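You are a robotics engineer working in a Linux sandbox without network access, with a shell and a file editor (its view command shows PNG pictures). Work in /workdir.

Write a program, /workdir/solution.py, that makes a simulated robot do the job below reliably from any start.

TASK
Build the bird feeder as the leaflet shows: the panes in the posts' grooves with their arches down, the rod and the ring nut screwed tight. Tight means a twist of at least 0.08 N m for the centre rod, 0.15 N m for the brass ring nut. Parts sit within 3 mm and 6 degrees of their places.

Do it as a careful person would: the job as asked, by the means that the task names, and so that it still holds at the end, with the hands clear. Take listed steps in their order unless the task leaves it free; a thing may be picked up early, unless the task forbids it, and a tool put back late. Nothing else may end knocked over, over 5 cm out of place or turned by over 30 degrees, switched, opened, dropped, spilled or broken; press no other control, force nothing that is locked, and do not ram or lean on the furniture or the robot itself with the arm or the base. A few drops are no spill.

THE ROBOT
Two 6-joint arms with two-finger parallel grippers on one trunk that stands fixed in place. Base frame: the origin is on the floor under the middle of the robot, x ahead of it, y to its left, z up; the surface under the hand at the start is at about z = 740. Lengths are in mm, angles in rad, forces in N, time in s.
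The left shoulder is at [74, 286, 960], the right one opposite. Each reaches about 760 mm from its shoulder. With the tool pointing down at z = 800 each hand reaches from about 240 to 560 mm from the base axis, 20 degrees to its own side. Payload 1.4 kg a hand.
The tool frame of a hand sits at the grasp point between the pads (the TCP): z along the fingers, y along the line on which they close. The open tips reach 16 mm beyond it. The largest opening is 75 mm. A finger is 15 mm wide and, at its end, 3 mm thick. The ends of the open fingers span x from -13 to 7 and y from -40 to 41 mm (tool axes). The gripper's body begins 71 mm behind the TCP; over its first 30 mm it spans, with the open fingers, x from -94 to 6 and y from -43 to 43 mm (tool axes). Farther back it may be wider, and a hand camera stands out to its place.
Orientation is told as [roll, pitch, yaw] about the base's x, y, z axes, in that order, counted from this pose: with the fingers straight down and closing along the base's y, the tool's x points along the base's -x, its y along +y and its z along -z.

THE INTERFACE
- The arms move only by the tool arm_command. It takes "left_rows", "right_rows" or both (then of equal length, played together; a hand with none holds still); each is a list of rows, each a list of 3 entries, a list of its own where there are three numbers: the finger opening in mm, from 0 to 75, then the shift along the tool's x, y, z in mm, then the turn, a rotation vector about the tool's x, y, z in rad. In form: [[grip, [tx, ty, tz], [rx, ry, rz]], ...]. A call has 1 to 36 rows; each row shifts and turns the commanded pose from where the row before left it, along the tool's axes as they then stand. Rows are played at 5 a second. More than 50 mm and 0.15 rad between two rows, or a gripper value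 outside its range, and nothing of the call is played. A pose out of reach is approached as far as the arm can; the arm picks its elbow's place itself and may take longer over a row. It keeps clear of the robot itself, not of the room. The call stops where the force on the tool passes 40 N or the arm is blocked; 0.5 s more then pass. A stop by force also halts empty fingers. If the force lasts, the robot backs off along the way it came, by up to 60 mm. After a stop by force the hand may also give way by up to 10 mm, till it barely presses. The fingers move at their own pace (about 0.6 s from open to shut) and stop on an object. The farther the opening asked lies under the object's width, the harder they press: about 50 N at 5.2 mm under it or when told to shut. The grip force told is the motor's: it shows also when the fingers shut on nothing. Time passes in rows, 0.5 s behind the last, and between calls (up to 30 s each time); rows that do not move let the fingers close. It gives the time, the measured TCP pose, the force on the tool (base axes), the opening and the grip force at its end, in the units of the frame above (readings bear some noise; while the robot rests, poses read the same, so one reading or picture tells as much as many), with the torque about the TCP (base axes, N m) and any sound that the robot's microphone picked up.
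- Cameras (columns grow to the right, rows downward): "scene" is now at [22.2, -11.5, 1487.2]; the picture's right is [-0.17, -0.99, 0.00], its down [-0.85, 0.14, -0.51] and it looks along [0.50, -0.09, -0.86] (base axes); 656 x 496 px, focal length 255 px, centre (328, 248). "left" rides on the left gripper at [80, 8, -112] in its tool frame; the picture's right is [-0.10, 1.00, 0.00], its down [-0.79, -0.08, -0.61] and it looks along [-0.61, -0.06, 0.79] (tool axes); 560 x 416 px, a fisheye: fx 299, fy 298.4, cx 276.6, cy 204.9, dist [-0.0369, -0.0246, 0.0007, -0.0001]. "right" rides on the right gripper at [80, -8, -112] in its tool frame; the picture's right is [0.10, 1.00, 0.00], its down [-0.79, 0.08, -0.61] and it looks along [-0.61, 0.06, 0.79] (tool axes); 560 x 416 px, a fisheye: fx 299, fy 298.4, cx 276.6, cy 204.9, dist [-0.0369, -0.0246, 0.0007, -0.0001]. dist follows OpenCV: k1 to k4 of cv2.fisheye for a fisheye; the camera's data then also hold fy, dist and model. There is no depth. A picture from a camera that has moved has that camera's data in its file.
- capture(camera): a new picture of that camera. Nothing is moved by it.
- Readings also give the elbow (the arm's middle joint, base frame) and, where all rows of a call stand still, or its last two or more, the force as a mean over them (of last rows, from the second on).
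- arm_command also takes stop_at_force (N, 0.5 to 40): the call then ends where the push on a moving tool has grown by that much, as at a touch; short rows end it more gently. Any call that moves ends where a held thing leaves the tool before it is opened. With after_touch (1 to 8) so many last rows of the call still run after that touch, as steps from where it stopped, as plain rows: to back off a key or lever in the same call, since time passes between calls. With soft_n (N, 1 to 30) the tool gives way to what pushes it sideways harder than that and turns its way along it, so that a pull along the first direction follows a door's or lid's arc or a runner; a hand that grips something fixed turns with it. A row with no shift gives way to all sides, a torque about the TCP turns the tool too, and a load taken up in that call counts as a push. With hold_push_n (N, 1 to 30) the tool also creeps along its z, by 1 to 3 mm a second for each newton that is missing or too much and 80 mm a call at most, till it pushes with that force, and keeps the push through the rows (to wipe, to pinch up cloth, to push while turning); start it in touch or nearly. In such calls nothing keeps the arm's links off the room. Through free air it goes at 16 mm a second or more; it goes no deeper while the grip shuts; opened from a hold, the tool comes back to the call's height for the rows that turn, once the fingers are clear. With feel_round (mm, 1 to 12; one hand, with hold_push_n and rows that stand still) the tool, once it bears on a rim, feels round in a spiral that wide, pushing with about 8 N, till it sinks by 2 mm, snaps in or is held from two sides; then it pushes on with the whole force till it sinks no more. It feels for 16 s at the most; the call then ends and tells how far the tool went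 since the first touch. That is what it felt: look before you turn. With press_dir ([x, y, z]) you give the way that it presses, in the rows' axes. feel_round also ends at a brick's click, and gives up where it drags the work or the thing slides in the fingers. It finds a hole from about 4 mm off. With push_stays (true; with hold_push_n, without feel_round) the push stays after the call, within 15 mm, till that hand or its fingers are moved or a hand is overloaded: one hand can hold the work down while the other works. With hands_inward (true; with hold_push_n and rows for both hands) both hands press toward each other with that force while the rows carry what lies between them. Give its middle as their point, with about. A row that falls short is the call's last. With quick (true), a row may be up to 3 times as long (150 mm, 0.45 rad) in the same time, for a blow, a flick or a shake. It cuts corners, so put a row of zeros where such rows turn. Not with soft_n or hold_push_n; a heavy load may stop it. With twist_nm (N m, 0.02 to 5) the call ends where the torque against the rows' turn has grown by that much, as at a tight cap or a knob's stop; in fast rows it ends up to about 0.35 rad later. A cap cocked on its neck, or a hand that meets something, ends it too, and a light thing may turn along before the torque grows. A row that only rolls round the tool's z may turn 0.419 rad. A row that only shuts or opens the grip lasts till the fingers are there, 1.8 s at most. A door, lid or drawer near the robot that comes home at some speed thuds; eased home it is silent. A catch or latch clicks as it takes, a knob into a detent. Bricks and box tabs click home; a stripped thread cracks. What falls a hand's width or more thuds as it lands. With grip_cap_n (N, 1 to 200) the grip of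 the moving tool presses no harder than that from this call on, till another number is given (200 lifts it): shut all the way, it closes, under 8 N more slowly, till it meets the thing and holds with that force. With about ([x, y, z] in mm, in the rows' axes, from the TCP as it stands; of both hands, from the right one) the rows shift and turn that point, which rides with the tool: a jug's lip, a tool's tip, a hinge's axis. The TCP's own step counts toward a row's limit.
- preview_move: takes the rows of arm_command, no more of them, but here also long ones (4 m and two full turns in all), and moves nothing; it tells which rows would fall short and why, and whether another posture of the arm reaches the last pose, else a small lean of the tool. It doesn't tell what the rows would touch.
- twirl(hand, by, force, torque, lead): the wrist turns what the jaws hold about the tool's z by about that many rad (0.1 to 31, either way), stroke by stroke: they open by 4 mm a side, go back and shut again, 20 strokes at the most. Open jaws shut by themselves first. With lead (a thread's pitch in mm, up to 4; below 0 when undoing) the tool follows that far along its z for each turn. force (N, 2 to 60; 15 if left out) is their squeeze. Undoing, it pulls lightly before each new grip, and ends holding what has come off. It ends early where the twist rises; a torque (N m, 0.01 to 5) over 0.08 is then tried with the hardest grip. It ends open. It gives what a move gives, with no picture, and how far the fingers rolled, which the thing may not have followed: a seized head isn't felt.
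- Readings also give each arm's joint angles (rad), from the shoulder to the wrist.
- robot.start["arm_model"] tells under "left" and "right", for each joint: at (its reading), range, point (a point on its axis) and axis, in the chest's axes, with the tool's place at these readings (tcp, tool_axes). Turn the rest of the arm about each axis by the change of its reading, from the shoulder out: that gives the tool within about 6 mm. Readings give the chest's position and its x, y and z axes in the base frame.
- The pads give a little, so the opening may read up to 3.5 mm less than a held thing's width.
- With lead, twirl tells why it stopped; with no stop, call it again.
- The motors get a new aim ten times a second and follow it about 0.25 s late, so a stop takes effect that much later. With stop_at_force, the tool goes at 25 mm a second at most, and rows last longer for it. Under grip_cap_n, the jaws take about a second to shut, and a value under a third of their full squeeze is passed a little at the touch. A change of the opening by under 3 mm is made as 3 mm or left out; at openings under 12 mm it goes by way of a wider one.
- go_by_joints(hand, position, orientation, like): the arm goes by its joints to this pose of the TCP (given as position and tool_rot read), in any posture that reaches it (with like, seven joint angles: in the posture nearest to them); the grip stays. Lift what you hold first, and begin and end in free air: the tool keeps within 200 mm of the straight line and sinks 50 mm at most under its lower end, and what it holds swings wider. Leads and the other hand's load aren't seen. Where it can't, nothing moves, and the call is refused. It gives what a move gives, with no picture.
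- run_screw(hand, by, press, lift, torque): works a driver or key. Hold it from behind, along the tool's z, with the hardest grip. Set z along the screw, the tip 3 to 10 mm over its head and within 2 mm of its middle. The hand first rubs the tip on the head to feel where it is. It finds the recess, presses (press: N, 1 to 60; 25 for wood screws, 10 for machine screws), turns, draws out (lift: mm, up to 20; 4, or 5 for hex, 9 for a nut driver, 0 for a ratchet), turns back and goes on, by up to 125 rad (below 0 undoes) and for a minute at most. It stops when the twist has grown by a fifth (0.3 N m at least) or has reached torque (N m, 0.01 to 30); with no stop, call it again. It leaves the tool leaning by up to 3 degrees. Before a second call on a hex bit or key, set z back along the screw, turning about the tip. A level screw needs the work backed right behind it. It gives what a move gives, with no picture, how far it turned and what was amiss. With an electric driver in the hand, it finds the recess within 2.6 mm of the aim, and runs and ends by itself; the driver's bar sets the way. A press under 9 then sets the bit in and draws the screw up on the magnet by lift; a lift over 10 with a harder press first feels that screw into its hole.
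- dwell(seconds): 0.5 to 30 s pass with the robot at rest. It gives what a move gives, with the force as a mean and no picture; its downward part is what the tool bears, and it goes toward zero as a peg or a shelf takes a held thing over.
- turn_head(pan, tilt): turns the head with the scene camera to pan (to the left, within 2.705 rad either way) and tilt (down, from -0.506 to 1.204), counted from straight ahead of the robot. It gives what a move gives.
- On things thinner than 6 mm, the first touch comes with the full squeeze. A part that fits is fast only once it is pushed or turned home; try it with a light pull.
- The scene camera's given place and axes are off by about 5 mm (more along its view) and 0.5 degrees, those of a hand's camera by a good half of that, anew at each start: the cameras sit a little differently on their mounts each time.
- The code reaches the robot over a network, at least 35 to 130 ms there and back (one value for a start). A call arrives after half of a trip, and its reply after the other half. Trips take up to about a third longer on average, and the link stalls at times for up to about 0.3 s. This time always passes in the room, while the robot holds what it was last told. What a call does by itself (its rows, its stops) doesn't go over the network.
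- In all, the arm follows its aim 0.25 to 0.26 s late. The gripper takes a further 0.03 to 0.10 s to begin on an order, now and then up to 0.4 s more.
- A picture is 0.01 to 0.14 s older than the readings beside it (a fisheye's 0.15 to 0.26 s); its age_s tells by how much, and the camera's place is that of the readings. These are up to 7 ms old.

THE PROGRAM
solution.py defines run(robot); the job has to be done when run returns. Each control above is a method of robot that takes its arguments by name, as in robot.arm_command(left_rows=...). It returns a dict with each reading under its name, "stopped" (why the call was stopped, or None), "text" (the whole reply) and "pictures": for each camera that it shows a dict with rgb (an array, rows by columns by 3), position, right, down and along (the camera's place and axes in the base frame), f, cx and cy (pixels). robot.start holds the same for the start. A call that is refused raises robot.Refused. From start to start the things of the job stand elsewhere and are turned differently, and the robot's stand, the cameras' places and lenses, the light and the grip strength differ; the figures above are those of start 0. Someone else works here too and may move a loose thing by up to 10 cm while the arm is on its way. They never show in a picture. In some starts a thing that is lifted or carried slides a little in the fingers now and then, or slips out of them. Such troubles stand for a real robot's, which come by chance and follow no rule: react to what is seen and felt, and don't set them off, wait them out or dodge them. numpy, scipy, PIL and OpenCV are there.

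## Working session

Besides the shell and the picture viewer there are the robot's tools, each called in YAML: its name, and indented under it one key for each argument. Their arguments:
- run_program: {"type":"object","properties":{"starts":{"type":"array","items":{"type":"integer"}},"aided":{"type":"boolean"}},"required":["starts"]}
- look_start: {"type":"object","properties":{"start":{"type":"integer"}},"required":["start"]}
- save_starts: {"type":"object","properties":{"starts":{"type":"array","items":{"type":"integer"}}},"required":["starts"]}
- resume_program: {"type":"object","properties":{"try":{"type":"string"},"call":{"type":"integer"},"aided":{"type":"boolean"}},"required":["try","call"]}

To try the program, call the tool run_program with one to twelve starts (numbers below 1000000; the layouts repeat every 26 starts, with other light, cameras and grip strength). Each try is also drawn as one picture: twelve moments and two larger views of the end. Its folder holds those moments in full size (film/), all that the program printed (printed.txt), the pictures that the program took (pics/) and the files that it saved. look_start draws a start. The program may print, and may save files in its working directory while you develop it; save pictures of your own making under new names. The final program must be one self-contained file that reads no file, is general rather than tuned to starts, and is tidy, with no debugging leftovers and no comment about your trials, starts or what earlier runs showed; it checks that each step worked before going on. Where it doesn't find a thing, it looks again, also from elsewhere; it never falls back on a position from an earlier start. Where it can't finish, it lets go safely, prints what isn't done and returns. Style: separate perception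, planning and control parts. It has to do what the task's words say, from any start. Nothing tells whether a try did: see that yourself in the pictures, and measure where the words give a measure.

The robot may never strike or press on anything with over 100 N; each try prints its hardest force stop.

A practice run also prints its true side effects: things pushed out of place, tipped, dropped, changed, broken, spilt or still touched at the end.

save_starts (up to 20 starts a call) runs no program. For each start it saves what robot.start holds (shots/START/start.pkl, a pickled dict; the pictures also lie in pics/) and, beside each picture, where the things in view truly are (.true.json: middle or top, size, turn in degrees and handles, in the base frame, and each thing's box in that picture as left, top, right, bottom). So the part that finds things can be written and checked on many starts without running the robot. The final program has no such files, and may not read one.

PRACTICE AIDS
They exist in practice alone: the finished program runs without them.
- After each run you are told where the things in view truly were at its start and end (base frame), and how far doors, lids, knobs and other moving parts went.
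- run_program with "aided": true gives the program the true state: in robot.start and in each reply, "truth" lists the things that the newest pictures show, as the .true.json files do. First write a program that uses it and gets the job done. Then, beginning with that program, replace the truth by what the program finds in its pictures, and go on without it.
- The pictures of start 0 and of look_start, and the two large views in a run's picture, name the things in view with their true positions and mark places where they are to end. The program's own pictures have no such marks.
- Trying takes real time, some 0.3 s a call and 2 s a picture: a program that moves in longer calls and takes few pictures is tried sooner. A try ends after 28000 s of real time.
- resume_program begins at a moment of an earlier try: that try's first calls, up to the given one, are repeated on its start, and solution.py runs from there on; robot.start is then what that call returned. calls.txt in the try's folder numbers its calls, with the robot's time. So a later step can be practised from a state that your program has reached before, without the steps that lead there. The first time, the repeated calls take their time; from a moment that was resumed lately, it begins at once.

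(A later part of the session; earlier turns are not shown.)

```bash
cd /workdir; cat src/j_grasp.py
```

```text
# ======================================================================================================================
# Planning: grasps
# ======================================================================================================================

BACK_OFF, TAKE_GAP, LEAVE_GAP, TURN_GAP, LIFT = 35.0, 12.0, 8.0, 22.0, 12.0
STROKE_STEP = 0.08


class Hold:
    """A way to hold a thing: the arm, the tool's pose in the thing's frame, and the width between the pads.

    The hand may come in with a slight lean, which the thing takes on as the fingers shut.
    """

    def __init__(self, arm, grasp, width, lean=0.0):
        self.arm, self.grasp, self.width, self.lean = arm, grasp, width, turn(X * lean)

    def tool(self, thing, back=0.0):
        return thing.world() @ self.grasp @ self.lean @ shift(0, 0, -back)


def strain(room):
    """The cost of a posture that keeps so far from the limits."""
    return np.where(room > 0.03, 0.06 / np.maximum(room, 0.03), np.inf)


def tightness(clearance):
    return np.where(clearance > 0, 1 / (1 + np.maximum(clearance, 0) / 2), np.inf)


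def still_room(world, without=()):
    """The obstacles that stay when the arms are out of the way."""
    nodes = [thing for thing in world.things if thing not in without and not world.holder(thing)]
    return Room(nodes + world.zones + [world.plate])


def grasp_costs(arm, room, kind, t, grasps, gaps, rise, past_it=True):
    """The cost of each grasp for taking or leaving a thing at pose t, from where it is lifted by rise.

    The hand has to come in along its z with the given gap, clear of all else and, with past_it, of the thing.
    """
    tools, gaps = (t @ grasps).reshape(-1, 4, 4), np.broadcast_to(gaps, grasps.shape[:-2]).ravel()
    stages = [tools, tools @ shift(0, 0, -BACK_OFF), moved_by(tools, rise * Z)]
    stages += [moved_by(tools, height * Z) for height in np.arange(35, rise - 10, 35)]
    postures, margins = arm.inverse(stages, 1)
    costs = strain(margins.min(0))
    with_thing = Room(room.nodes + [Node(t, None, kind.shape)]) if past_it else room
    for i, stage in enumerate(postures):
        rows = np.flatnonzero(np.isfinite(costs))
        if len(rows):
            cost = tightness((with_thing if i < 2 else room).clearance(arm, stage[rows], gaps[rows]))
            costs[rows] += cost if i == 0 else 0.3 * cost
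    return costs.reshape(grasps.shape[:-2])


def all_grasps(kind):
    """A kind's grasps in each of its spins."""
    return kind.spins[:, None] @ kind.grasps


def take_costs(world, thing, without=()):
    """The cost of each of a thing's grasps for each arm, and the lean that they call for: none, if there is a choice."""
    kind, room, choices = thing.kind, still_room(world, (thing, *without)), []
    for lean in (0.0, 0.09, -0.09) if kind is PANE else (0.0,):
        costs = np.array([grasp_costs(arm, room, kind, thing.world(), all_grasps(kind) @ turn(X * lean),
                                      kind.widths + TAKE_GAP, thing.depth + LIFT) for arm in world.arms])
        choices.append((costs + kind.costs + 5 * abs(lean), lean))
        if choices[0][0].min() < 2:
            break
    return min(choices, key=lambda choice: choice[0].min())


def seat_costs(world, arm, thing, seat, grasps, widths):
    """The cost of each of some grasps for putting a thing into a seat, in each of the spins that it may have there."""
    kind = thing.kind
    t = world.base.world() @ seat @ shift(0, 0, kind.fall)
    costs = grasp_costs(arm, still_room(world, [thing]), kind, t, kind.seat_spins[:, None] @ grasps,
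                        widths + LEAVE_GAP, kind.entry - kind.fall + LIFT, False)
    if kind.thread:
        onward = np.maximum.accumulate([np.roll(costs, i, 0) for i in range(9)])
        costs = onward[2] + 0.25 * np.isinf(onward).sum(0)
    return costs


def cheapest(costs):
    return np.unravel_index(np.argmin(costs), np.shape(costs))


def plan_seating(world, arm, seats):
    """The cheapest of some seats for what an arm holds: (cost, seat, the thing's pose in it)."""
    thing = arm.held
    costs = [seat_costs(world, arm, thing, seat, inv(thing.t)[None], arm.gap)[:, 0] for seat in seats]
    i, spin = cheapest(costs)
    return costs[i][spin], seats[i], seats[i] @ thing.kind.seat_spins[spin]


def seating_options(world, arm, thing, seats):
    """The cost of each of a kind's grasps for putting a thing in the best of some seats."""
    kind = thing.kind
    return np.min([seat_costs(world, arm, thing, seat, kind.grasps, kind.widths) for seat in seats], (0, 1))


def plan_stroke(room, arm, thing, tool, gap):
    """The postures that turn a tool clockwise round an upright thing, as far as it goes."""
    angles = np.arange(0, 3.5, STROKE_STEP)
    postures, margins = arm.inverse([spun(tool, thing.world()[:3, 3], -angle) for angle in angles])
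    clear = room.clearance(arm, postures, gap)
    bad = (margins < 0.031) | (clear < min(1, clear[0] - 1)) | np.r_[False, np.abs(np.diff(postures, axis=0)).max(1) > 0.3]
    return postures[:max(bad.argmax(), 1)] if bad.any() else postures


def plan_screwing(world, thing):
    """The hold on a thing that stands on its thread from which the longest strokes can be made."""
    thread, room, choices = thing.kind.thread, still_room(world, [thing]), []
    for arm, spin in itertools.product(world.arms, spins(24)):
        tool = thing.world() @ spin @ thread.grasp
        postures = plan_stroke(room, arm, thing, tool, thread.width + TURN_GAP)
        cost = 3 * strain(arm.room(postures)).max() + 5 * (arm.inverse(tool @ shift(0, 0, -BACK_OFF))[1] < 0.01)
        if len(postures) > 6 and np.isfinite(cost):
            choices.append((cost - len(postures), Hold(arm, spin @ thread.grasp, thread.width)))
    if not choices:
        raise Trouble("no way to turn the " + thing.name)
    return min(choices, key=first)[1]


def arm_nodes(arm, q, gap):
    """An arm's parts as they would stand in some posture."""
    frames = arm.frames(q[None])
    parts = hand_parts(arm, frames[6], gap) + [(arm.joints[i].shape, frames[i]) for i in (1, 2, 3)]
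    return [Node(poses[0], None, shape) for shape, poses in parts]


def hands_apart(hold, taker, grasps, widths):
    """How far a second hand keeps from one that holds a thing, while the one comes in and the other leaves."""
    tools = np.array([hold.grasp, hold.grasp @ shift(0, 0, -BACK_OFF / 2)])
    parts = hand_parts(hold.arm, tools, [hold.width, hold.width + LEAVE_GAP])
    giver = Room([Node(t, None, shape) for shape, poses in parts for t in poses])
    return np.min([giver.gaps(shape, poses) for back in (0, BACK_OFF / 2)
                   for shape, poses in hand_parts(taker, grasps @ shift(0, 0, -back), widths + TAKE_GAP)], 0)


def plan_hand_over(world, thing, hold, wishes, rng):
    """Where and how the other hand takes a thing over; wishes are the costs of the kind's grasps for it.

    Gives (cost, the giver's posture, the taker's hold), or None.
    """
    kind, giver, taker = thing.kind, hold.arm, world.other(hold.arm)
    spin, index = np.nonzero(np.broadcast_to(np.isfinite(wishes), all_grasps(kind).shape[:2]))
    if not len(index):
        return None
    grasps, widths = all_grasps(kind)[spin, index], kind.widths[index]
    costs = wishes[index] + kind.costs[index] + tightness(hands_apart(hold, taker, grasps, widths) - 2)
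    costs += 1 + grasps[:, :3, 2] @ hold.grasp[:3, 2]
    best = np.argsort(costs)[:min(40, np.isfinite(costs).sum())]
    if not len(best):
        return None
    grasps, widths, costs = grasps[best], widths[best], costs[best]

    count = 500
    tools = np.tile(pose(), (count, 1, 1))
    tools[:, :3, 3] = rng.uniform((280, -220, 850), (580, 220, 1080), (count, 3))
    angles = rng.uniform((-2.0, 0.0, -2.0), (0.3, 1.7, 2.0), (count, 3)) * (giver.side, -1, 1)
    tools[:, :3, :3] = Rotation.from_euler("ZYZ", angles).as_matrix() @ TOOL_DOWN
    giving, margins = giver.inverse([tools, tools @ shift(0, 0, -BACK_OFF)], 1)
    away = np.linalg.norm(tools[:, :2, 3] - world.base.world()[:2, 3], axis=1)
    own = strain(margins.min(0)) + np.clip((190 - away) / 100, 0, 1) + (tools[:, 2, 3] - 850) / 400
    room = still_room(world, [thing])
    rows = np.flatnonzero(np.isfinite(own))
    rows = rows[room.clearance(giver, giving[0, rows], hold.width, (kind.shape, inv(hold.grasp))) > 20]
    taken = (tools[rows] @ inv(hold.grasp))[:, None] @ grasps
    taking, margins = taker.inverse([taken, taken @ shift(0, 0, -BACK_OFF)], 1)
    total = own[rows, None] + costs + strain(margins.min(0))
    for i, j in zip(*np.unravel_index(np.argsort(total, None)[:min(60, np.isfinite(total).sum())], total.shape)):
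        limbs = Room(arm_nodes(giver, giving[0, rows[i]], hold.width)[4:] + room.nodes)
        if limbs.clearance(taker, taking[:, i, j], widths[j] + TAKE_GAP).min() > 20:
            return total[i, j], giving[0, rows[i]], Hold(taker, grasps[j], widths[j])
    return None


def relay_options(world, arm, thing, wishes):
    """The cost of each of a kind's grasps for the other hand, if an arm is then to take the thing back as it wishes."""
    kind, costs = thing.kind, [np.full(len(wishes), np.inf)]
    for spin, i in itertools.product(kind.spins[::len(kind.spins) // 4 + 1], np.argsort(wishes + kind.costs)[:18:3]):
        if np.isfinite(wishes[i]):
            hold = Hold(arm, spin @ kind.grasps[i], kind.widths[i])
            apart = hands_apart(hold, world.other(arm), kind.grasps, kind.widths)
            costs.append(wishes[i] + 1 + kind.grasps[:, :3, 2] @ hold.grasp[:3, 2] + tightness(apart - 4))
    return np.min(costs, 0)


def plan_take(world, thing, seats, rng):
    """How to take a thing: so that it can go straight to a seat, else by a hand-over, else anyhow. None if not at all."""
    kind = thing.kind
    takes, lean = take_costs(world, thing)

    def hold(choice):
        return Hold(world.arms[choice[0]], all_grasps(kind)[choice[1:]], kind.widths[choice[2]], lean)

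    if not np.isfinite(takes).any():
        return None
    if seats:
        wishes = np.array([seating_options(world, arm, thing, seats) for arm in world.arms])
        direct = takes + wishes[:, None]
        if direct.min() < 4.5:
            return hold(cheapest(direct))
        choices = [(direct.min(), cheapest(direct))]
        onward = [relay_options(world, arm, thing, wish) for arm, wish in zip(world.arms, wishes)][::-1]
        varied = takes + rng.uniform(0, 0.5, takes.shape) + np.minimum(onward, 9)[:, None]
        for choice in zip(*np.unravel_index(np.argsort(varied, None)[:min(6, np.isfinite(takes).sum())], takes.shape)):
            over = plan_hand_over(world, thing, hold(choice), wishes[1 - choice[0]], rng)
            if over:
                choices.append((takes[choice] + over[0], choice))
        if np.isfinite(min(choices, key=first)[0]):
            return hold(min(choices, key=first)[1])
        takes += np.where(np.isfinite(wishes.min(1)), 0, 2)[:, None, None]
    return hold(cheapest(takes))


def plan_pairing(world, things, seats):
    """The seat for the first of some like things, chosen so that all of them can be put in with the least trouble."""
    kind = things[0].kind
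    takes = np.array([take_costs(world, thing, things[:i])[0].min(1) for i, thing in enumerate(things)])
    puts = np.array([[seating_options(world, arm, things[0], [seat]) for arm in world.arms] for seat in seats])
    direct = (takes[:, None] + puts).min((2, 3))
    handed = 4 + (takes.min(2)[:, None] + (puts + kind.costs).min(2)[:, ::-1]).min(2)
    costs = np.minimum(np.minimum(direct, handed), 15)
    order = min(itertools.permutations(range(len(seats)), len(things)), key=lambda way: costs[range(len(way)), way].sum())
    return seats[order[0]]


def plan_spot(world, arm, keep_off, rng):
    """A free place on the table, in easy reach, where an arm can put down what it holds; keep_off is a Room."""
    thing, room = arm.held, still_room(world, [arm.held])
    brink = 25 + thing.shape.radius
    spots = rng.uniform((215, world.sides[0] + brink, -PI), (620, world.sides[1] - brink, PI), (3000, 3))
    rests = [rest @ spin for rest, _ in thing.kind.rests for spin in thing.kind.spins]
    rest = min(rests, key=lambda t: (t @ inv(thing.t))[2, 2].round(1))
    poses = np.array([flat(x, y, TABLE, yaw) for x, y, yaw in spots]) @ rest
    costs = strain(arm.inverse(poses @ inv(thing.t), 1)[1])
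    poses, costs = poses[np.isfinite(costs)], costs[np.isfinite(costs)]
    costs += np.linalg.norm(poses[:, :2, 3] - thing.middle()[:2], axis=1) / 300
    costs += np.maximum(np.linalg.norm(poses[:, :2, 3] - arm.foot[:2], axis=1) - 380, 0) / 100
    free = np.minimum(room.gaps(thing.shape, poses), keep_off.gaps(thing.shape, poses))
    costs += np.where(free > 13, (Room.FAR - free) / 5, np.inf)
    for i in np.argsort(costs)[:min(200, np.isfinite(costs).sum())]:
        if grasp_costs(arm, room, thing.kind, moved_by(poses[i], 3 * Z), inv(thing.t)[None], arm.gap + 16, 40)[0] < 3:
            return poses[i]
    raise Trouble("no free place for the " + thing.name)


def plan_pull(world, arm, thing):
    """Which way and how far a thing can be drawn towards an arm, and the point of its outline to draw it by."""
    room, t, out = still_room(world, [thing]), thing.world(), unit((thing.middle() - arm.foot) * (1, 1, 0))
    pulls = [rot(Z * angle) @ out * -length for angle in fan(1.2, 0.3) for length in (25, 45, 70, 100)]
    pulls = [pull for pull in pulls if room.gaps(thing.shape, moved_by(t, np.outer((0.3, 0.6, 1), pull))).min() > 8]
    pull = min(pulls or [-25 * out], key=lambda way: way @ out + 0.3 * norm(way))
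    beads, back = carry(t, thing.shape.beads[:, :3]), -unit(pull)
    middle = beads.mean(0)
    behind = ((beads - middle) @ back + thing.shape.beads[:, 3])[np.abs(cross(beads - middle, back)[:, 2]) < 15].max(initial=0)
    return pull, middle + behind * back


def plan_rake(world, hold, stick, thing, rng):
    """How a part in a hand goes down behind a thing and draws it nearer: (cost, the tool's first pose, its way)."""
    arm, beads, count = hold.arm, stick.shape.beads, 600
    pull, rear = plan_pull(world, arm, thing)
    back, load = -unit(pull), (stick.shape, inv(hold.grasp))
    angles = rng.uniform((-0.6, -1.7, -PI), (0.6, -0.4, PI), (count, 3))
    angles[:, 0] += math.atan2(rear[1] - arm.foot[1], rear[0] - arm.foot[0])
    tools = np.tile(pose(), (count, 1, 1))
    tools[:, :3, :3] = Rotation.from_euler("ZYZ", angles).as_matrix() @ TOOL_DOWN
    points = carry(load[1], beads[:, :3]) @ tools[:, :3, :3].transpose(0, 2, 1)
    low = (points[..., 2] - beads[:, 3]).argmin(1)
    tips = points[np.arange(count), low]
    tools[:, :3, 3] = vec(*rear[:2], TABLE + 2.5) + 12 * back + beads[low, 3:] * (back + Z) - tips
    way = pull - 12 * back
    postures, margins = arm.inverse([moved_by(tools, by) for by in (0 * Z, 45 * Z, way / 2, way)], 1)
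    costs = strain(margins.min(0)) + np.maximum((points @ back).max(1) - tips @ back - 8, 0) / 10
    costs += (TABLE + 100 - tools[:, 2, 3]) / 40
    rows = np.argsort(costs)[:min(60, np.isfinite(costs).sum())]
    if not len(rows):
        return np.inf, None, way
    rooms = [still_room(world, [stick])] * 2 + [still_room(world, [stick, thing])] * 2
    clear = np.min([np.minimum(room.clearance(arm, stage[rows], hold.width) - 2, room.gaps(load[0], tool @ load[1]) - 3)
                    for room, stage, tool in zip(rooms, postures, arm.forward(postures[:, rows]))], 0)
    costs = costs[rows] + 3 * tightness(clear)
    return costs.min(), tools[rows[costs.argmin()]], way


def plan_stick(world, thing, rng):
    """Another loose part, and the hold on it, with which a thing can be raked."""
    choices = [(np.inf, None, None)]
    for stick in world.of_kind(PERCH, NUT):
        if stick is not thing and stick.seat is None and not thing.parent and min(choices, key=first)[0] > 3:
            kind, takes = stick.kind, take_costs(world, stick)[0]
            takes += rng.uniform(0, 0.3, takes.shape) - np.abs(kind.grasps[:, 0, 3]) / 60
            for arm, costs in zip(world.arms, takes):
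                for i in zip(*np.unravel_index(np.argsort(costs, None)[:min(5, np.isfinite(costs).sum())], costs.shape)):
                    hold = Hold(arm, all_grasps(kind)[i], kind.widths[i[1]])
                    choices.append((costs[i] + plan_rake(world, hold, stick, thing, rng)[0], stick, hold))
    if not np.isfinite(min(choices, key=first)[0]):
        raise Trouble("the %s is out of reach" % thing.name)
    return min(choices, key=first)[1:]
```

```bash
cd /workdir; cat src/n_skills.py src/p_job.py
```

```text
# ======================================================================================================================
# Control: looking, taking and putting down
# ======================================================================================================================

def posture_for(arm, tool):
    q, margin = arm.inverse(tool)
    if margin < 0:
        raise Trouble("out of the %s arm's reach" % arm.name)
    return q


def backed_off(arm, tool):
    """A pose drawn back along the tool's z, as far as the arm's reach allows."""
    tools = np.array([tool @ shift(0, 0, -back) for back in np.linspace(0, BACK_OFF, 8)])
    within = np.r_[True, arm.inverse(tools[1:])[1] > 0.01, False]
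    return tools[within.argmin() - 1]


def dipped(tool, gap):
    """A pose in which fingertips that come near the table all but touch it, and so get under a low thing's middle."""
    height = min(carry(tool @ shift(0, side * gap / 2, 0), FINGERTIP)[:, 2].min() for side in SIDES) - TABLE
    return moved_by(tool, -np.clip(height - 1, 0, 2.5) * Z) if height < 5.5 else tool


class Hands:
    """The skills that move things about."""

    def __init__(self, robot):
        self.world = World(robot.start)
        self.driver = Driver(robot, self.world)
        self.rng = np.random.default_rng(0)

    def park(self, arm, heading=1.0):
        goal = folded(arm, heading * arm.side)
        if arm.q[0] > goal[0] + 0.05 or np.abs(arm.q - goal)[1:].max() > 0.05:
            self.driver.go(arm, goal)

    def make_room(self, arm):
        """Parks the other arm; if this one bars its way, it goes first."""
        try:
            self.park(self.world.other(arm))
        except Trouble:
            self.park(arm)
            self.park(self.world.other(arm))

    def glance(self, arm):
        """A picture of a hand's camera, and the holders and the base that it shows; they correct the arm's errors."""
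        view = self.driver.look(arm.name)
        return view, self.world.take_bearings(view, arm)

    def look_at(self, arm, point, distance, ignoring=(), wish=None, also=()):
        self.driver.go(arm, plan_look(self.world, arm, point, distance, self.rng, wish, ignoring, also))
        return self.glance(arm)

    def look_round(self, arm, thing, distances, point=None):
        """Looks at a thing from one side after another; yields each view and the marks seen in it."""
        sights = []

        def wish(postures, sight):
            return travel(postures, arm.q) / 1500 + 0.5 * sight[:, 2] + sum(
                2 * np.exp(-2 * ((sight - before) ** 2).sum(1)) for before in sights)

        self.make_room(arm)
        for distance in distances:
            aim = thing.middle() if point is None else point
            view, marks = self.look_at(arm, aim, distance, [thing, thing.parent], wish)
            sights.append(unit(aim - view.eye()))
            yield view, marks

    def nearer_arm(self, point):
        return min(self.world.arms, key=lambda arm: norm(point - arm.foot))

    def overviews(self):
        """Yields views of the table from one place after another, each with the middle, reach and grain to search."""
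        world = self.world
        for heading, pans in ((1.6, (0.0,)), (0.5, (0.5, -0.5)), (2.3, (0.0,))):
            for arm in world.arms:
                self.park(arm, heading)
            for pan in pans:
                self.driver.turn_head(pan, 1.05)
                yield self.driver.look("scene"), vec(500, 0, TABLE), 1000, 2.5
        for x, y in itertools.product((300, 620), np.linspace(world.sides[0] + 130, world.sides[1] - 130, 5)):
            point = vec(x, y, TABLE)
            with contextlib.suppress(Trouble):
                self.make_room(self.nearer_arm(point))
                yield self.look_at(self.nearer_arm(point), point, 330, world.things)[0], point, 260, 2.0

    def search(self, kinds):
        """Looks over the table till nothing of some kinds is missing; tells whether that came about."""
        for overview in self.overviews():
            survey(self.world, *overview)
            if not set(kinds) & set(missing(self.world)):
                return True
        return False

    def find(self, thing, arm=None):
        """Makes sure where a thing is; one that isn't there any more is forgotten."""
        world, size = self.world, thing.shape.radius
        arm = arm or self.nearer_arm(thing.middle())
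        for view, marks in self.look_round(arm, thing, (160 + size, 220 + size, 260 + size)):
            if thing in marks or (thing.parent and world.measure(view, thing)) or rediscover(world, view, thing):
                return
        if thing.kind is not BASE:
            world.forget(thing)
        raise Trouble("the %s isn't where it was" % thing.name)

    def close_on(self, hold, thing):
        """Brings a hand to a thing, with a last look from close by, and shuts it."""
        world, driver, arm = self.world, self.driver, hold.arm
        driver.grips[arm] = min(hold.width + TAKE_GAP, 75.0)
        driver.go(arm, posture_for(arm, hold.tool(thing, BACK_OFF)))
        view, marks = self.glance(arm)
        if thing not in marks and not world.measure(view, thing, 0.45) and not world.holder(thing):
            world.estimate.doubt(thing, (5, 5, 5, 0.03, 0.03, 0.03))
            raise Trouble("the %s wasn't seen in front of the fingers" % thing.name)
        try:
            driver.glide_freely(arm, hold.tool(thing, 0.6 * BACK_OFF))
            driver.glide(arm, dipped(hold.tool(thing), driver.grips[arm]), 8)
            driver.grip(arm, 0, thing.kind.squeeze)
            if not -5 < arm.gap - hold.width < 3 or arm.gap < 0.8:
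                raise Trouble("the fingers shut to %.0f mm on the %s" % (arm.gap, thing.name))
        except Trouble:
            self.let_go(arm, max(hold.width, arm.gap))
            world.estimate.doubt(thing, (5, 5, 5, 0.03, 0.03, 0.03))
            raise

    def let_go(self, arm, width, gap=LEAVE_GAP):
        self.driver.grip(arm, width + gap)
        self.driver.glide(arm, backed_off(arm, arm.tool.world()))

    def check_held(self, arm):
        """Measures how the thing sits in a hand."""
        view, _ = self.glance(arm)
        return self.world.measure_held(view, arm.held)

    def take(self, hold, thing):
        arm = hold.arm
        self.make_room(arm)
        self.close_on(hold, thing)
        self.world.grasped(hold, thing)
        self.driver.glide_freely(arm, moved_by(arm.tool.world(), (thing.depth + LIFT) * Z), 8)
        self.check_held(arm)

    def hand_over(self, giver, posture, hold):
        thing, width = giver.held, giver.gap + 1
        self.make_room(giver)
        self.driver.go(giver, posture)
        self.close_on(hold, thing)
        giver.held = None
        self.world.grasped(hold, thing)
        self.let_go(giver, width)
        self.check_held(hold.arm)

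    def put_down(self, arm, t):
        thing, width = arm.held, arm.gap + 1
        self.make_room(arm)
        self.driver.go(arm, posture_for(arm, moved_by(t, 25 * Z) @ inv(thing.t)))
        self.driver.glide(arm, moved_by(t, -1.5 * Z) @ inv(thing.t), 6)
        arm.held = None
        self.world.lay(thing, t, 2.5, 0.05)
        self.let_go(arm, width, 14)

    def rake(self, arm, thing):
        """Draws a thing over the table with the part that an arm holds."""
        world, driver, before = self.world, self.driver, thing.middle()
        cost, start, way = plan_rake(world, Hold(arm, inv(arm.held.t), arm.gap), arm.held, thing, self.rng)
        if not np.isfinite(cost):
            raise Trouble("the %s can't be raked" % thing.name)
        driver.go(arm, posture_for(arm, moved_by(start, 45 * Z)))
        world.measure(self.glance(arm)[0], thing)
        start = moved_by(start, (thing.middle() - before) * (1, 1, 0))
        driver.glide_freely(arm, moved_by(start, 10 * Z), 8)
        try:
            driver.glide(arm, start, 6)
            driver.glide(arm, moved_by(start, way), 8)
        finally:
            world.lay(thing, moved_by(thing.world(), 0.8 * way), 25.0, 0.5)
        driver.glide(arm, moved_by(start, 0.9 * way + 45 * Z), 8)

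    def drag(self, hold, way):
        """Slides the base through some poses; the soft arm is led on by as much as it lags."""
        world, driver, arm, base = self.world, self.driver, hold.arm, self.world.base
        self.make_room(arm)
        self.close_on(hold, base)
        grasp = relative(arm.tool, base)
        postures = arm.inverse(way @ grasp)[0]
        try:
            driver.follow(arm, postures, 8)
            for _ in range(5):
                lag = offset(arm.tool.world() @ inv(grasp), way[-1])
                aim = driver.aims[arm] + 0.8 * (postures[-1] - arm.q)
                if (norm(lag[:2]) < 3 and abs(lag[5]) < 0.02) or arm.room(aim) < 0 or np.abs(aim - arm.q).max() > 0.3:
                    break
                driver.play(arm, np.linspace(driver.aims[arm], aim, 5)[1:])
        finally:
            t = arm.tool.world() @ inv(grasp)
            world.lay(base, flat(*t[:2, 3], TABLE, yaw_of(t)), 4.0, 0.05)
        driver.play(arm, np.linspace(driver.aims[arm], arm.q, 4)[1:])
        self.let_go(arm, hold.width)


# ======================================================================================================================
# The job
# ======================================================================================================================

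class Job:
    """Builds the feeder step by step; a step that goes wrong is thought out anew from what is then known."""

    TRIES = 8

    def __init__(self, robot):
        self.hands = Hands(robot)
        self.world, self.driver, self.rng = self.hands.world, self.hands.driver, self.hands.rng

    def insist(self, action, *arguments):
        for _ in range(self.TRIES - 1):
            try:
                return action(*arguments)
            except Trouble as trouble:
                print("Trying again:", trouble)
        return action(*arguments)

    def begin(self):
        """Finds the things, and each arm's errors by looking at the base."""
        world = self.world
        if world.sides is None:
            world.zones = [Node(pose(), None, zone_shape((200, -1000, TABLE), (1400, 1000, 900)), "zone")]
        if not self.hands.search([BASE]):
            raise Trouble("the base is not to be found")
        for arm in world.arms:
            seen = [world.base in marks or rediscover(world, view, world.base)
                    for view, marks in self.hands.look_round(arm, world.base, (280, 240, 170, 170))]
            if sum(seen) < 2:
                raise Trouble("the %s hand's camera doesn't make out the base" % arm.name)
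        if missing(world):
            self.hands.search(WANTED)

    def make_sure(self, thing):
        if self.world.unsure(thing) > 4:
            hold = plan_take(self.world, thing, [], self.rng)
            self.hands.find(thing, hold and hold.arm)

    def empty_hands(self):
        for arm in self.world.arms:
            if arm.held:
                self.hands.put_down(arm, plan_spot(self.world, arm, swept_room(self.world.base.t[None]), self.rng))

    def take(self, thing, seats):
        """Takes a thing up, if it can be done so that it can go on to one of some seats; gives the arm.

        One that can't be gripped where it lies is first raked nearer.
        """
        for _ in range(4):
            self.make_sure(thing)
            self.empty_hands()
            hold = plan_take(self.world, thing, seats, self.rng)
            if hold:
                self.hands.take(hold, thing)
                return hold.arm
            self.make_sure(plan_stick(self.world, thing, self.rng)[0])
            stick, hold = plan_stick(self.world, thing, self.rng)
            self.hands.take(hold, stick)
            self.hands.rake(hold.arm, thing)
        raise Trouble("the %s is out of reach" % thing.name)

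    def place_base(self):
        """Clears the way for the base and slides it to where both arms reach all of it."""
        world = self.world
        site = plan_site(world)
        for _ in range(16):
            error = offset(site, world.base.t)
            if norm(error[:2]) < 6 and abs(error[5]) < 0.07:
                return
            way = plan_slide(world, site)
            things = [arm.held for arm in world.arms if arm.held] or in_the_way(world, way)
            if things:
                arm = world.holder(things[0]) or self.take(things[0], [])
                self.hands.put_down(arm, plan_spot(world, arm, swept_room(way), self.rng))
            else:
                if world.unsure(world.base) > 5:
                    self.hands.find(world.base)
                hold, count = plan_drag(world, way)
                self.hands.drag(hold, way[:count])
                self.hands.find(world.base, hold.arm)
        raise Trouble("the base doesn't get to its place")

    def loose(self, kind):
        """The things of a kind that are still to be built in: one that is held, those far out, then the nearest."""
        world = self.world
        if not any(thing.seat is None for thing in world.of_kind(kind)):
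            self.hands.search([kind, *(holder for holder in STOCK if STOCK[holder][0] is kind)])
        things = [thing for thing in world.of_kind(kind) if thing.seat is None]
        if not things:
            raise Trouble("no %s is to be found" % kind.name)
        return sorted(things, key=lambda thing: (not world.holder(thing), thing.middle()[0] < 690, thing.middle()[0]))

    def bring(self, thing, wanted):
        """Gets a thing into a hand that can put it into a seat, if it can be one of the wanted; gives its Fitter."""
        world, kind = self.world, thing.kind
        for count in range(6):
            arm = world.holder(thing) or self.take(thing, wanted)
            hold, free, over = Hold(arm, inv(thing.t), arm.gap), world.free_seats(kind), None
            for seats in (wanted, free):
                cost, seat, goal = plan_seating(world, arm, seats)
                if np.isfinite(cost):
                    return Fitter(self.hands, arm, seat, goal)
                over = plan_hand_over(world, thing, hold, seating_options(world, world.other(arm), thing, seats), self.rng)
                if over:
                    break
            else:
                wishes = relay_options(world, arm, thing, seating_options(world, arm, thing, free))
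                over = plan_hand_over(world, thing, hold, wishes, self.rng)
            if not over and (kind is PANE or count % 2):
                over = plan_hand_over(world, thing, hold, self.rng.uniform(0, 1, len(kind.grasps)), self.rng)
            if over:
                self.hands.hand_over(arm, *over[1:])
            elif kind is not PANE:
                self.empty_hands()
        raise Trouble("no way to the seat for the " + thing.name)

    def install(self, kind):
        """Builds one more thing of a kind in."""
        world = self.world
        things, seats = self.loose(kind), world.free_seats(kind)
        thing, screwer = things[0], Screwer(self.hands, things[0])
        if not (kind.thread and screwer.on_thread()):
            wanted = [plan_pairing(world, things, seats)] if len(seats) > 1 and not world.holder(thing) else seats
            fitter = self.bring(thing, wanted)
            try:
                fitter.approach()
                fitter.lower()
            except Trouble:
                fitter.withdraw()
                raise
            if not kind.thread:
                return fitter.leave()
            screwer.start(fitter.place(fitter.height()))
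        screwer.tighten()

    def build(self):
        self.insist(self.begin)
        self.insist(self.place_base)
        for kind in SEATS:
            while self.world.free_seats(kind):
                self.insist(self.install, kind)

    def clear_hands(self):
        """Puts down what is still held, and takes the hands away from the work."""
        self.empty_hands()
        for arm in self.world.arms:
            self.hands.park(arm)

    def undone(self):
        return ["%d x %s" % (len(self.world.free_seats(kind)), kind.name) for kind in SEATS if self.world.free_seats(kind)]


def run(robot):
    job = Job(robot)
    try:
        job.build()
    except Trouble as trouble:
        print("Stopped: %s. Not built in: %s." % (trouble, ", ".join(job.undone())))
    else:
        print("The bird feeder is built.")
    try:
        job.insist(job.clear_hands)
    except Trouble as trouble:
        print("The hands could not be taken clear:", trouble)
```

```bash
cd /workdir; cat src/o_fit.py; cat tmp/dev.py; cat tmp/x7.py tmp/rec.py
```

```text
# ======================================================================================================================
# Control: fitting and screwing
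# ======================================================================================================================

class Fitter:
    """Puts the thing that an arm holds into a seat, while the other hand's camera watches from the side.

    goal is the thing's pose in the seat, in the base's frame.
    """

    HOVER, MOST_BIAS = 2.5, vec(8, 8, 8, 0.04, 0.04, 0.04)
    RISES, WIND_UPS = (5, 12, 18, 18, 13, 8, 4, 1.5, 0), (0, 0, 1, 0.5, 0, 0, 0, 0, 0)
    TRIES = [(0, 0), (0, 0), (0, 1), (0, -1), (1, 0), (-1, 0)]
    JOSTLE, UNSEATED = vec(0.4, 0.4, 0, 0.001, 0.001, 0.03), vec(3, 3, 5, 0.08, 0.08, 0.08)

    def __init__(self, hands, arm, seat, goal):
        self.hands, self.world, self.driver = hands, hands.world, hands.driver
        self.arm, self.onlookers, self.thing, self.kind = arm, [arm], arm.held, arm.held.kind
        self.seat, self.goal, self.bias = seat, goal, np.zeros(6)
        self.mates = [mate for mate in self.world.of_kind(self.kind.mate)
                      if mate.seat is not None and norm((mate.seat - goal)[:2, 3]) < 70]

    def place(self, height):
        """Where the thing should be at some height over its seat, given how its mates stand."""
        t = self.goal @ shift(0, 0, height)
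        if not self.mates:
            return t
        drawn = np.array([mate.seat[:3, 3] - t[:3, 3] for mate in self.mates]) * (1, 1, 0)
        moves = np.array([(mate.t - mate.seat) @ (0, 0, min(t[2, 3] - FLOOR, mate.shape.high[2]), 1)
                          for mate in self.mates])[:, :3] * (1, 1, 0)
        return moved_by(spun(t, t[:3, 3], cross(drawn, moves)[:, 2].sum() / ((drawn ** 2).sum() + 1)), moves.mean(0))

    def tool(self, height):
        return self.world.base.world() @ self.place(height) @ step(self.bias) @ inv(self.thing.t)

    def height(self):
        return relative(self.thing, self.world.base)[2, 3] - self.goal[2, 3]

    def error(self, height):
        return offset(self.place(height), relative(self.thing, self.world.base))

    def miss(self, height, aside):
        """How far the thing is off its line, in units of its play."""
        error = self.error(height)
        across = np.abs(error[:2] - aside) + (0, self.kind.span * abs(error[5]))
        return max((across / self.kind.play).max(), abs(error[2]) / 1.5)

    def take_in(self, view):
        if self.arm.held:
            self.world.measure_held(view, self.thing)
        for mate in self.mates:
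            self.world.measure(view, mate)

    def sight(self):
        for arm in self.onlookers:
            self.take_in(self.hands.glance(arm)[0])

    def post_witness(self):
        """Sets the other hand's camera, if there is room, where it sees best what the hand's own sees worst."""
        world, arm, witness = self.world, self.arm, self.world.other(self.arm)
        entry = carry(world.base.world() @ self.goal, Z * (self.kind.catches[0] + self.kind.shape.low[2]))
        own = unit((entry - arm.camera.world()[:3, 3]) * (1, 1, 0) - 100 * arm.tool.world()[:3, 0] * (1, 1, 0))
        low = self.tool(self.kind.fall)
        lowered = [node for tool in (low, low @ shift(0, 0, -BACK_OFF)) for node in
                   arm_nodes(arm, arm.inverse(tool)[0], 60)]

        def wish(postures, sight):
            return travel(postures, witness.q) / 3000 + 1.5 * (sight @ own) ** 2 + 1.5 * np.abs(sight[:, 2] + 0.35)

        ignoring = [self.thing, world.base] + self.mates
        for point, more in ((entry, []), (entry + 20 * Z, arm.fingers)):
            with contextlib.suppress(Trouble):
                distance = 170 + 0.5 * self.thing.shape.radius
                self.take_in(self.hands.look_at(witness, point, distance, ignoring + more, wish, lowered)[0])
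                self.onlookers.append(witness)
                return
        self.hands.park(witness)

    def approach(self):
        self.hands.make_room(self.arm)
        postures, margins = self.arm.inverse([self.tool(self.kind.entry + LIFT * share) for share in (2.5, 2, 1.5, 1)])
        if margins[-1] < 0:
            raise Trouble("the seat is out of the %s arm's reach" % self.arm.name)
        self.driver.go(self.arm, postures[np.argmax(margins >= min(margins[-1], 0.04))])
        self.take_in(self.hands.glance(self.arm)[0])
        self.world.estimate.doubt(self.thing, 0.2 * World.SLIP, axes=inv(self.thing.t))
        self.post_witness()

    def align(self, height, aside):
        """Comes down to a height again and again, till the readings and then the pictures show the thing on its line."""
        for count in range(9):
            self.driver.sink(self.arm, [self.tool(height + rise) for rise in self.RISES], self.WIND_UPS)
            if self.miss(height, aside) < 1 + 0.1 * count or count % 4 == 3:
                self.sight()
                if self.miss(height, aside) < 1.1 + 0.1 * count:
                    return
            error = self.error(height) - np.r_[aside, 0, 0, 0, 0]
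            self.bias = np.clip(self.bias - (0.9 if count == 0 else 0.6) * error, -self.MOST_BIAS, self.MOST_BIAS)
        if self.miss(height, aside) > 4:
            raise Trouble("the %s doesn't come onto its line" % self.thing.name)

    def probe(self, catch):
        """Goes on down in short steps; tells whether the thing got past a height at which it may catch."""
        for depth in (1.5, 4.0) if self.kind.thread else (1.5, 4.0, 6.5):
            self.driver.sink(self.arm, [self.tool(catch - depth)])
            if self.height() > catch - depth + 2.6:
                return False
        return True

    def stir(self, catch, radius):
        """Slides the thing round in a small circle on what it has caught on; tells whether it then goes on down."""
        tool, middle = self.tool(catch - 4), self.thing.world()[:3, 3]
        swing = radius / max(self.kind.span, 30) if self.kind.span else 0.0
        tools = [moved_by(spun(tool, middle, swing * math.sin(2 * a)), radius * vec(math.cos(a), math.sin(a), 0))
                 for a in np.linspace(0, 2 * PI, 13)]
        self.driver.follow(self.arm, self.arm.inverse([tool] + tools + [tool])[0], 1.5)
        self.driver.sink(self.arm, [self.tool(catch - 5)])
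        return self.height() < catch - 2

    def get_past(self, catch):
        """Goes down past a height at which the thing may catch; tells whether it did."""
        if self.height() > catch + self.HOVER + 4:
            self.descend(catch + self.HOVER)
        return self.probe(catch) or (self.kind.mate is not POST and any(self.stir(catch, r) for r in (1.0, 1.8, 2.6)))

    def descend(self, height):
        """Goes down the line to a height, minding how far the thing is off it."""
        while self.height() > height + 1:
            before = self.height()
            goal = max(height, before - 30)
            self.driver.sink(self.arm, [self.tool(h) for h in np.linspace(before, goal, int((before - goal) / 6) + 2)[1:]])
            if self.height() > goal + 4:
                raise Trouble("the %s sticks on its way down" % self.thing.name)
            self.bias[:2] -= np.clip(0.6 * self.error(goal)[:2], -1, 1)
            if goal == height:
                return

    def run_in_grooves(self):
        """Rocks a pane that has just entered, so that both posts take its edges, and sees halfway down that they did."""
        self.descend(POST_LENGTH - 10)
        tool, across = self.tool(POST_LENGTH - 10), self.thing.world()[:3, 1]
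        self.driver.follow(self.arm, self.arm.inverse(moved_by(tool, np.outer((0, 2.2, -2.2, 1.5, -1.5, 0), across)))[0], 1.5)
        self.descend(45)
        views = [self.hands.glance(arm)[0] for arm in self.onlookers]
        for post in self.mates:
            axis = cross(Z, unit(post.t[:3, 3] - self.goal[:3, 3])) @ post.t[:3, :3]
            leaning = [post.t @ turn(axis * angle) for angle in (0.04, 0.06, 0.08)]
            if sum(self.world.rival(view, post, leaning)[0] for view in views) > 24:
                raise Trouble("the pane pushes a post aside")

    def lower(self):
        kind = self.kind
        self.descend(kind.hover + self.HOVER + self.RISES[0] + 10)
        for aside in self.TRIES:
            self.align(kind.hover + self.HOVER, 1.3 * kind.play * aside)
            if all(self.get_past(catch) for catch in kind.catches):
                if kind is PANE:
                    self.run_in_grooves()
                self.descend(kind.fall)
                if not kind.fall:
                    self.driver.sink(self.arm, [self.tool(-2.5)])
                return
            self.world.estimate.doubt(self.thing, 0.05 * World.SLIP, axes=inv(self.thing.t))
            for mate in self.mates:
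                self.world.estimate.doubt(mate, self.JOSTLE)
            self.driver.glide(self.arm, moved_by(self.arm.tool.world(), (kind.hover + 8 - self.height()) * Z), 8)
            self.sight()
        raise Trouble("the %s doesn't go in" % self.thing.name)

    def withdraw(self):
        """Takes the thing straight up and out again, if it is still held."""
        if self.arm.held:
            rise = max(self.kind.entry + LIFT - self.height(), 0)
            self.driver.glide(self.arm, moved_by(self.arm.tool.world(), rise * Z), 8)
            for mate in self.mates:
                self.world.estimate.doubt(mate, self.JOSTLE)
            if self.kind is ROD:
                self.sound()

    def sound(self):
        """Feels for the floor beside the stud with the rod's end, as pictures hardly show how far it has slid."""
        self.bias, aside = np.zeros(6), 18 * unit((self.arm.foot - self.thing.middle()) * (1, 1, 0))
        above = moved_by(self.tool(self.height() + LIFT), aside)
        self.driver.glide(self.arm, moved_by(above, -aside), 8)
        self.driver.glide(self.arm, above, 8)
        for height in np.arange(self.height() - 4, -16, -4):
            self.driver.sink(self.arm, [moved_by(self.tool(height), aside)])
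            if self.height() > height + 5:
                self.thing.t = self.thing.t @ shift(0, 0, -self.height())
                break
        self.driver.glide(self.arm, above, 8)

    def views(self):
        """Yields views of the thing: from where the cameras are, then from other sides."""
        for arm in self.onlookers[::-1]:
            yield self.hands.glance(arm)[0]
        with contextlib.suppress(Trouble):
            for view, _ in self.hands.look_round(self.arm, self.thing, [150 + self.kind.shape.radius] * 2):
                yield view

    def leave(self):
        """Lets go and sees whether the thing has come to sit in its seat."""
        world, thing, votes = self.world, self.thing, []
        self.arm.held = None
        world.stand(thing, world.base, self.goal, self.kind.entry, 0.008)
        self.hands.let_go(self.arm, self.arm.gap + 1)
        world.estimate.doubt(world.base, (0.4, 0.4, 0, 0, 0, 0.003))
        for mate in self.mates:
            world.estimate.doubt(mate, self.JOSTLE)
        for view in self.views():
            too_high = world.rival(view, thing, moved_by(thing.t, np.outer((4, 7, 10), Z)))[0] > 15
            votes.append(-1 if too_high else int(world.measure(view, thing, 0.4)))
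            self.take_in(view)
            if len(votes) >= len(self.onlookers) and sum(votes) > 0:
                break
        else:
            world.estimate.doubt(thing, self.UNSEATED)
            self.hands.find(thing, self.arm)
        if not world.sits(thing, self.seat):
            raise Trouble("the %s doesn't sit in its place" % thing.name)
        thing.seat = self.seat


class Screwer:
    """Screws a thing tight that a fitter has set on its thread; the fingers' squeeze limits the twist."""

    PITCH, PUSH = 1.1, vec(0, 0, -4)

    def __init__(self, hands, thing):
        self.hands, self.world, self.driver = hands, hands.world, hands.driver
        self.thing, self.thread, self.seat = thing, thing.kind.thread, SEATS[thing.kind][0]

    def on_thread(self):
        way, lean = self.world.misfit(self.thing, self.seat)
        return not self.world.holder(self.thing) and norm(way[:2]) < 5 and way[2] < self.thing.kind.entry and lean < 0.1

    def start(self, t):
        """Makes a first stroke with the hold that brought the thing to pose t on the base, and lets go."""
        thing, world = self.thing, self.world
        arm = world.holder(thing)
        with contextlib.suppress(Trouble):
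            self.hands.park(world.other(arm))
        tool = world.base.world() @ t @ inv(thing.t)
        postures = plan_stroke(room_for(world, arm), arm, thing, tool, arm.gap + LEAVE_GAP)
        self.driver.follow(arm, postures, 30, self.PUSH)
        self.driver.follow(arm, postures[[-1, -1]], 30)
        t = relative(thing, world.base)
        arm.held = None
        world.stand(thing, world.base, flat(0, 0, t[2, 3], yaw_of(t)), thing.kind.entry, 0.004)
        self.hands.let_go(arm, arm.gap + 1, TAKE_GAP)

    def centre(self, hold):
        """Sets the open fingers round the thing, after a look at it."""
        arm, thing = hold.arm, self.thing
        self.world.measure(self.hands.glance(arm)[0], thing)
        tool = moved_by(self.world.base.world() @ hold.grasp, (thing.t[2, 3] * Z))
        if norm((arm.tool.world() - tool)[:3, 3]) > 2:
            self.driver.glide_freely(arm, tool, 10)
        return tool

    def stroke(self, hold, postures):
        """Turns the thing once and goes back; gives the twist that the wrist is relieved of as the fingers open.

        It shows both in the torque reading and in how far the wrist springs forward.
        """
        arm, driver = hold.arm, self.driver
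        driver.grip(arm, 0)
        if abs(arm.gap - hold.width) > 4:
            self.hands.let_go(arm, hold.width, TURN_GAP)
            raise Trouble("the fingers shut to %.0f mm on the %s" % (arm.gap, self.thing.name))
        driver.follow(arm, postures, 49)
        wound, before = driver.twist(arm), arm.reading
        driver.grip(arm, hold.width + TURN_GAP)
        twist = (wound - driver.twist(arm) + offset(before, arm.reading)[5] * arm.STIFFNESS[5]) / 2
        driver.follow(arm, postures[::-1], 49)
        return twist

    def tight(self, twists):
        """Whether the thing is down and the last strokes' twist is enough; a mean of few readings has to be higher."""
        firm = any(len(twists) >= n and np.mean(twists[-n:]) > self.thread.twist + extra for n, extra in ((3, 0.03), (7, 0.01)))
        return firm and self.thing.t[2, 3] < self.seat[2, 3] + 1

    def tighten(self):
        world, thing = self.world, self.thing
        hold = plan_screwing(world, thing)
        hold.grasp = turn(Z * yaw_of(thing.t)) @ hold.grasp
        arm, twists, turned = hold.arm, [], 0.0
        self.hands.make_room(arm)
        self.driver.grips[arm] = hold.width + TURN_GAP
        self.driver.go(arm, posture_for(arm, backed_off(arm, world.base.world() @ shift(*thing.t[:3, 3]) @ hold.grasp)))
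        while not self.tight(twists):
            if turned > 85:
                self.hands.let_go(arm, hold.width, TURN_GAP)
                raise Trouble("the %s doesn't get tight" % thing.name)
            postures = plan_stroke(room_for(world, arm, [thing]), arm, thing, self.centre(hold), hold.width + TURN_GAP)
            twists.append(self.stroke(hold, postures))
            angle = STROKE_STEP * (len(postures) - 1)
            turned += angle
            height = max(thing.t[2, 3] - self.PITCH * angle / (2 * PI), self.seat[2, 3])
            thing.t = flat(*thing.t[:2, 3], height, yaw_of(thing.t) - angle)
            world.estimate.doubt(thing, (0, 0, 0.3, 0, 0, 0.2))
        self.hands.let_go(arm, hold.width, TURN_GAP)
        thing.seat = self.seat
# ---- development tail: logging, overlays, checkpoints
import traceback,json,sys
LOG=open('dev.txt','w'); DEPTH=[0]; REC=[None]
def log(*a):
    r=REC[0]; print(f'{r.n:4d} {r.t:6.1f}',' '*DEPTH[0],*a,file=LOG,flush=True)
def short(x):
    if isinstance(x,(Arm,Thing,Kind)): return x.name
    if isinstance(x,Hold): return f'{x.arm.name}{x.grasp[:3,3].round()}z{x.grasp[:3,2].round(2)}'
    if isinstance(x,np.ndarray): return str(x[:3,3].round(1)) if x.shape==(4,4) else str(x.round(2)) if x.size<=6 else f'<{len(x)}>'
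    if isinstance(x,(float,np.floating)): return f'{x:.2f}'
    if isinstance(x,(tuple,list)): return '('+','.join(map(short,x))+')'
    if isinstance(x,(int,str,bool,np.bool_,type(None))): return str(x)
    return '.'
def traced(cls,name,after=None):
    f=getattr(cls,name)
    def g(self,*a,**k):
        log(name,*map(short,a)); DEPTH[0]+=1
        try: r=f(self,*a,**k)
        except Trouble as e:
            if not getattr(e,'told',0): log('TROUBLE',e); e.told=1
            raise
        finally: DEPTH[0]-=1
        if after: after(self,r,*a)
        return r
    setattr(cls,name,g)
os.makedirs('dv',exist_ok=True)
def flush_view():
    if not CUR: return
    im,n=CUR.pop(); cv2.imwrite(f'dv/{n:04d}.jpg',im,[cv2.IMWRITE_JPEG_QUALITY,88])
CUR=[]
_look=Driver.look
def look(self,name):
    flush_view(); v=_look(self,name); im=cv2.resize(v.rgb.astype(np.uint8)[:,:,::-1],None,fx=1.5,fy=1.5,interpolation=cv2.INTER_CUBIC); CUR.append((im,REC[0].n)); return v
Driver.look=look
_try=World.try_fit
def try_fit(self,view,thing,extra=0.,start=None):
    r=_try(self,view,thing,extra,start)
    if REC[0].n and not QUIET:
        old=thing.t; d=r.result[3]; thing.t=old@step(d); tr=Trace(view,thing,self.blinds()); tr.search(2)
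        if r.count>(40 if thing.kind.shape.colour=='wood' else 0):
            log(f' fit{"+" if np.ndim(extra) else ""} {thing.name} {"S" if view.node is self.head_camera else "L" if view.node is self.left.camera else "R"} n{r.count} sh{r.share:.2f}/{r.fair:.2f} su{r.surprise:.0f} d{d[:3].round(1)}{(d[3:]*1000).round()}')
        if CUR:
            for u,o in zip(tr.pixels,(np.abs(tr.misfit())<1)&(tr.strength>0)): cv2.circle(CUR[0][0],tuple(np.rint(((u+.5)*1.5-.5)*16).astype(int)),12,((0,255,0) if r.share>.45 else (0,255,255)) if o else (0,0,255),-1,cv2.LINE_AA,4)
        thing.t=old
    return r
World.try_fit=try_fit
QUIET=[]; _rival=World.rival
def rival(self,view,thing,poses):
    QUIET.append(1)
    try: r=_rival(self,view,thing,poses)
    finally: QUIET.pop()
    if r[0]>5: log(' rival',thing.name,round(r[0]),offset(thing.t,r[1]).round(2))
    return r
World.rival=rival
def globs():
    g={}
    for k,v in globals().items():
        if isinstance(v,Kind): g[id(v)]=(k,); g[id(v.shape)]=(k,'shape')
    for k,v in SEATS.items():
        for i,s in enumerate(v): g[id(s)]=(g[id(k)][0],i)
    return g
def save(job,tag):
    g=globs(); g[id(job.driver.robot)]=('robot',)
    class P(pickle.Pickler):
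        def persistent_id(s,o):
            if isinstance(o,type) and o.__module__==Job.__module__: return ('cls',o.__name__)
            return g.get(id(o))
    r=job.driver.reply; job.driver.reply=None
    with open(f'cp{REC[0].n:04d}.pkl','wb') as f: P(f).dump(job)
    job.driver.reply=r; log('CHECKPOINT',tag)
_insist=Job.insist
def insist(self,action,*a):
    _insist(self,action,*a); save(self,a[0].name if a else 'step')
Job.insist=insist
def upgrade(job):
    W=job.world; W.__dict__.setdefault('refuted',[]); W.plate.shape=plate_shape()
    for a in W.arms: a.__dict__.setdefault('pinch',a.gap)
    return job
def restore(path,robot):
    class U(pickle.Unpickler):
        def persistent_load(s,k):
            if k[0]=='robot': return robot
            if k[0]=='cls': return globals()[k[1]]
            o=globals()[k[0]]
            return o if len(k)==1 else o.shape if k[1]=='shape' else SEATS[o][k[1]]
    return U(open(path,'rb')).load()
def st(arm,d): return f'{arm.name} tcp{arm.tool.world()[:3,3].round(1)} gap{arm.gap:.1f}'
def err(s): h=s.height(); e=s.error(h); return f'h {h:.1f} err{e[:2].round(2)}{(e[3:]*1000).round()} bias{s.bias[:3].round(1)}'
for n in 'search find close_on take hand_over rake put_down drag let_go'.split(): traced(Hands,n)
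for n in 'approach align probe stir descend run_in_grooves sound leave'.split(): traced(Fitter,n,lambda s,r,*a: log(' ->',short(r),err(s)))
for n in 'start tighten'.split(): traced(Screwer,n)
_stroke=Screwer.stroke
def stroke(self,hold,postures):
    r=_stroke(self,hold,postures); log('stroke',len(postures),'twist',round(r,3),'base yaw',round(yaw_of(self.world.base.t),3),'z',round(self.thing.t[2,3]-self.seat[2,3],1)); return r
Screwer.stroke=stroke
for n in 'begin place_base bring install'.split(): traced(Job,n)
_glide=Driver.glide
def glide(self,arm,goal,*a,**k):
    _glide(self,arm,goal,*a,**k); t=arm.tool.world(); log(' glide off',(t[:3,3]-goal[:3,3]).round(1),(rotvec(t[:3,:3]@goal[:3,:3].T)*1000).round())
Driver.glide=glide
_grip=Driver.grip
def grip(self,arm,*a,**k):
    M=self.reply and self.reply[arm.name+'_moment']; w=arm.tool.world(); _grip(self,arm,*a,**k); log(' grip',short(a),st(arm,self),'F',self.reply[arm.name+'_grip_force'],'M',M and M[2],self.reply[arm.name+'_moment'][2],'spring',round(-rotvec(arm.tool.world()[:3,:3]@w[:3,:3].T)[2]*10,2))
Driver.grip=grip
def start_job(robot):
    REC[0]=robot=Recorder(robot)
    if robot.start.get('time',0)>0 or 'arm_model' not in robot.start:
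        path,n=open('/workdir/tmp/resume.txt').read().split(); robot.n=int(n)
        return upgrade(restore(f'/workdir/runs/{path}/cp{int(n):04d}.pkl',robot)),True
    return Job(robot),False
def run(robot):
    job,resumed=start_job(robot)
    try: script(job,resumed)
    except Exception:
        s=traceback.format_exc(); log(s); print(s.strip().splitlines()[-1],job.undone()[:1])
        try: save(job,'failed')
        except Exception: pass
    try: _insist(job,job.clear_hands)
    except Exception: s=traceback.format_exc(); log(s); print('clear:',s.strip().splitlines()[-1])
    flush_view(); r=REC[0]; print('calls',r.n,'sim',round(r.t),'wait',round(r.wait),'cpu',round(time.process_time()))
def script(job,resumed):
    Job.TRIES=4
    if not resumed: return job.build()
    for kind in SEATS:
        while job.world.free_seats(kind): job.insist(job.install,kind)
# ---- development recorder
import pickle,time,os,zlib
np.set_printoptions(precision=2,suppress=True,linewidth=200)
class Recorder:
    def __init__(s,robot):
        s.r=robot; s.start=robot.start; s.Refused=robot.Refused; s.f=open('log.pkl','wb'); s.n=0; s.tag=''; s.t=0; s.wait=0
        s.put(('start',{},robot.start,''))
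    def put(s,x):
        r=dict(x[2]); r['pictures']={k:{**p,'rgb':cv2.imencode('.png',p['rgb'])[1]} for k,p in r.get('pictures',{}).items()}
        pickle.dump((x[0],x[1],r,x[3]),s.f); s.f.flush()
    def __getattr__(s,name):
        def call(**kw):
            t=time.time(); r=getattr(s.r,name)(**kw); s.wait+=time.time()-t; s.n+=1; s.t=r.get('time',s.t); s.put((name,kw,r,s.tag)); return r
        return call
```

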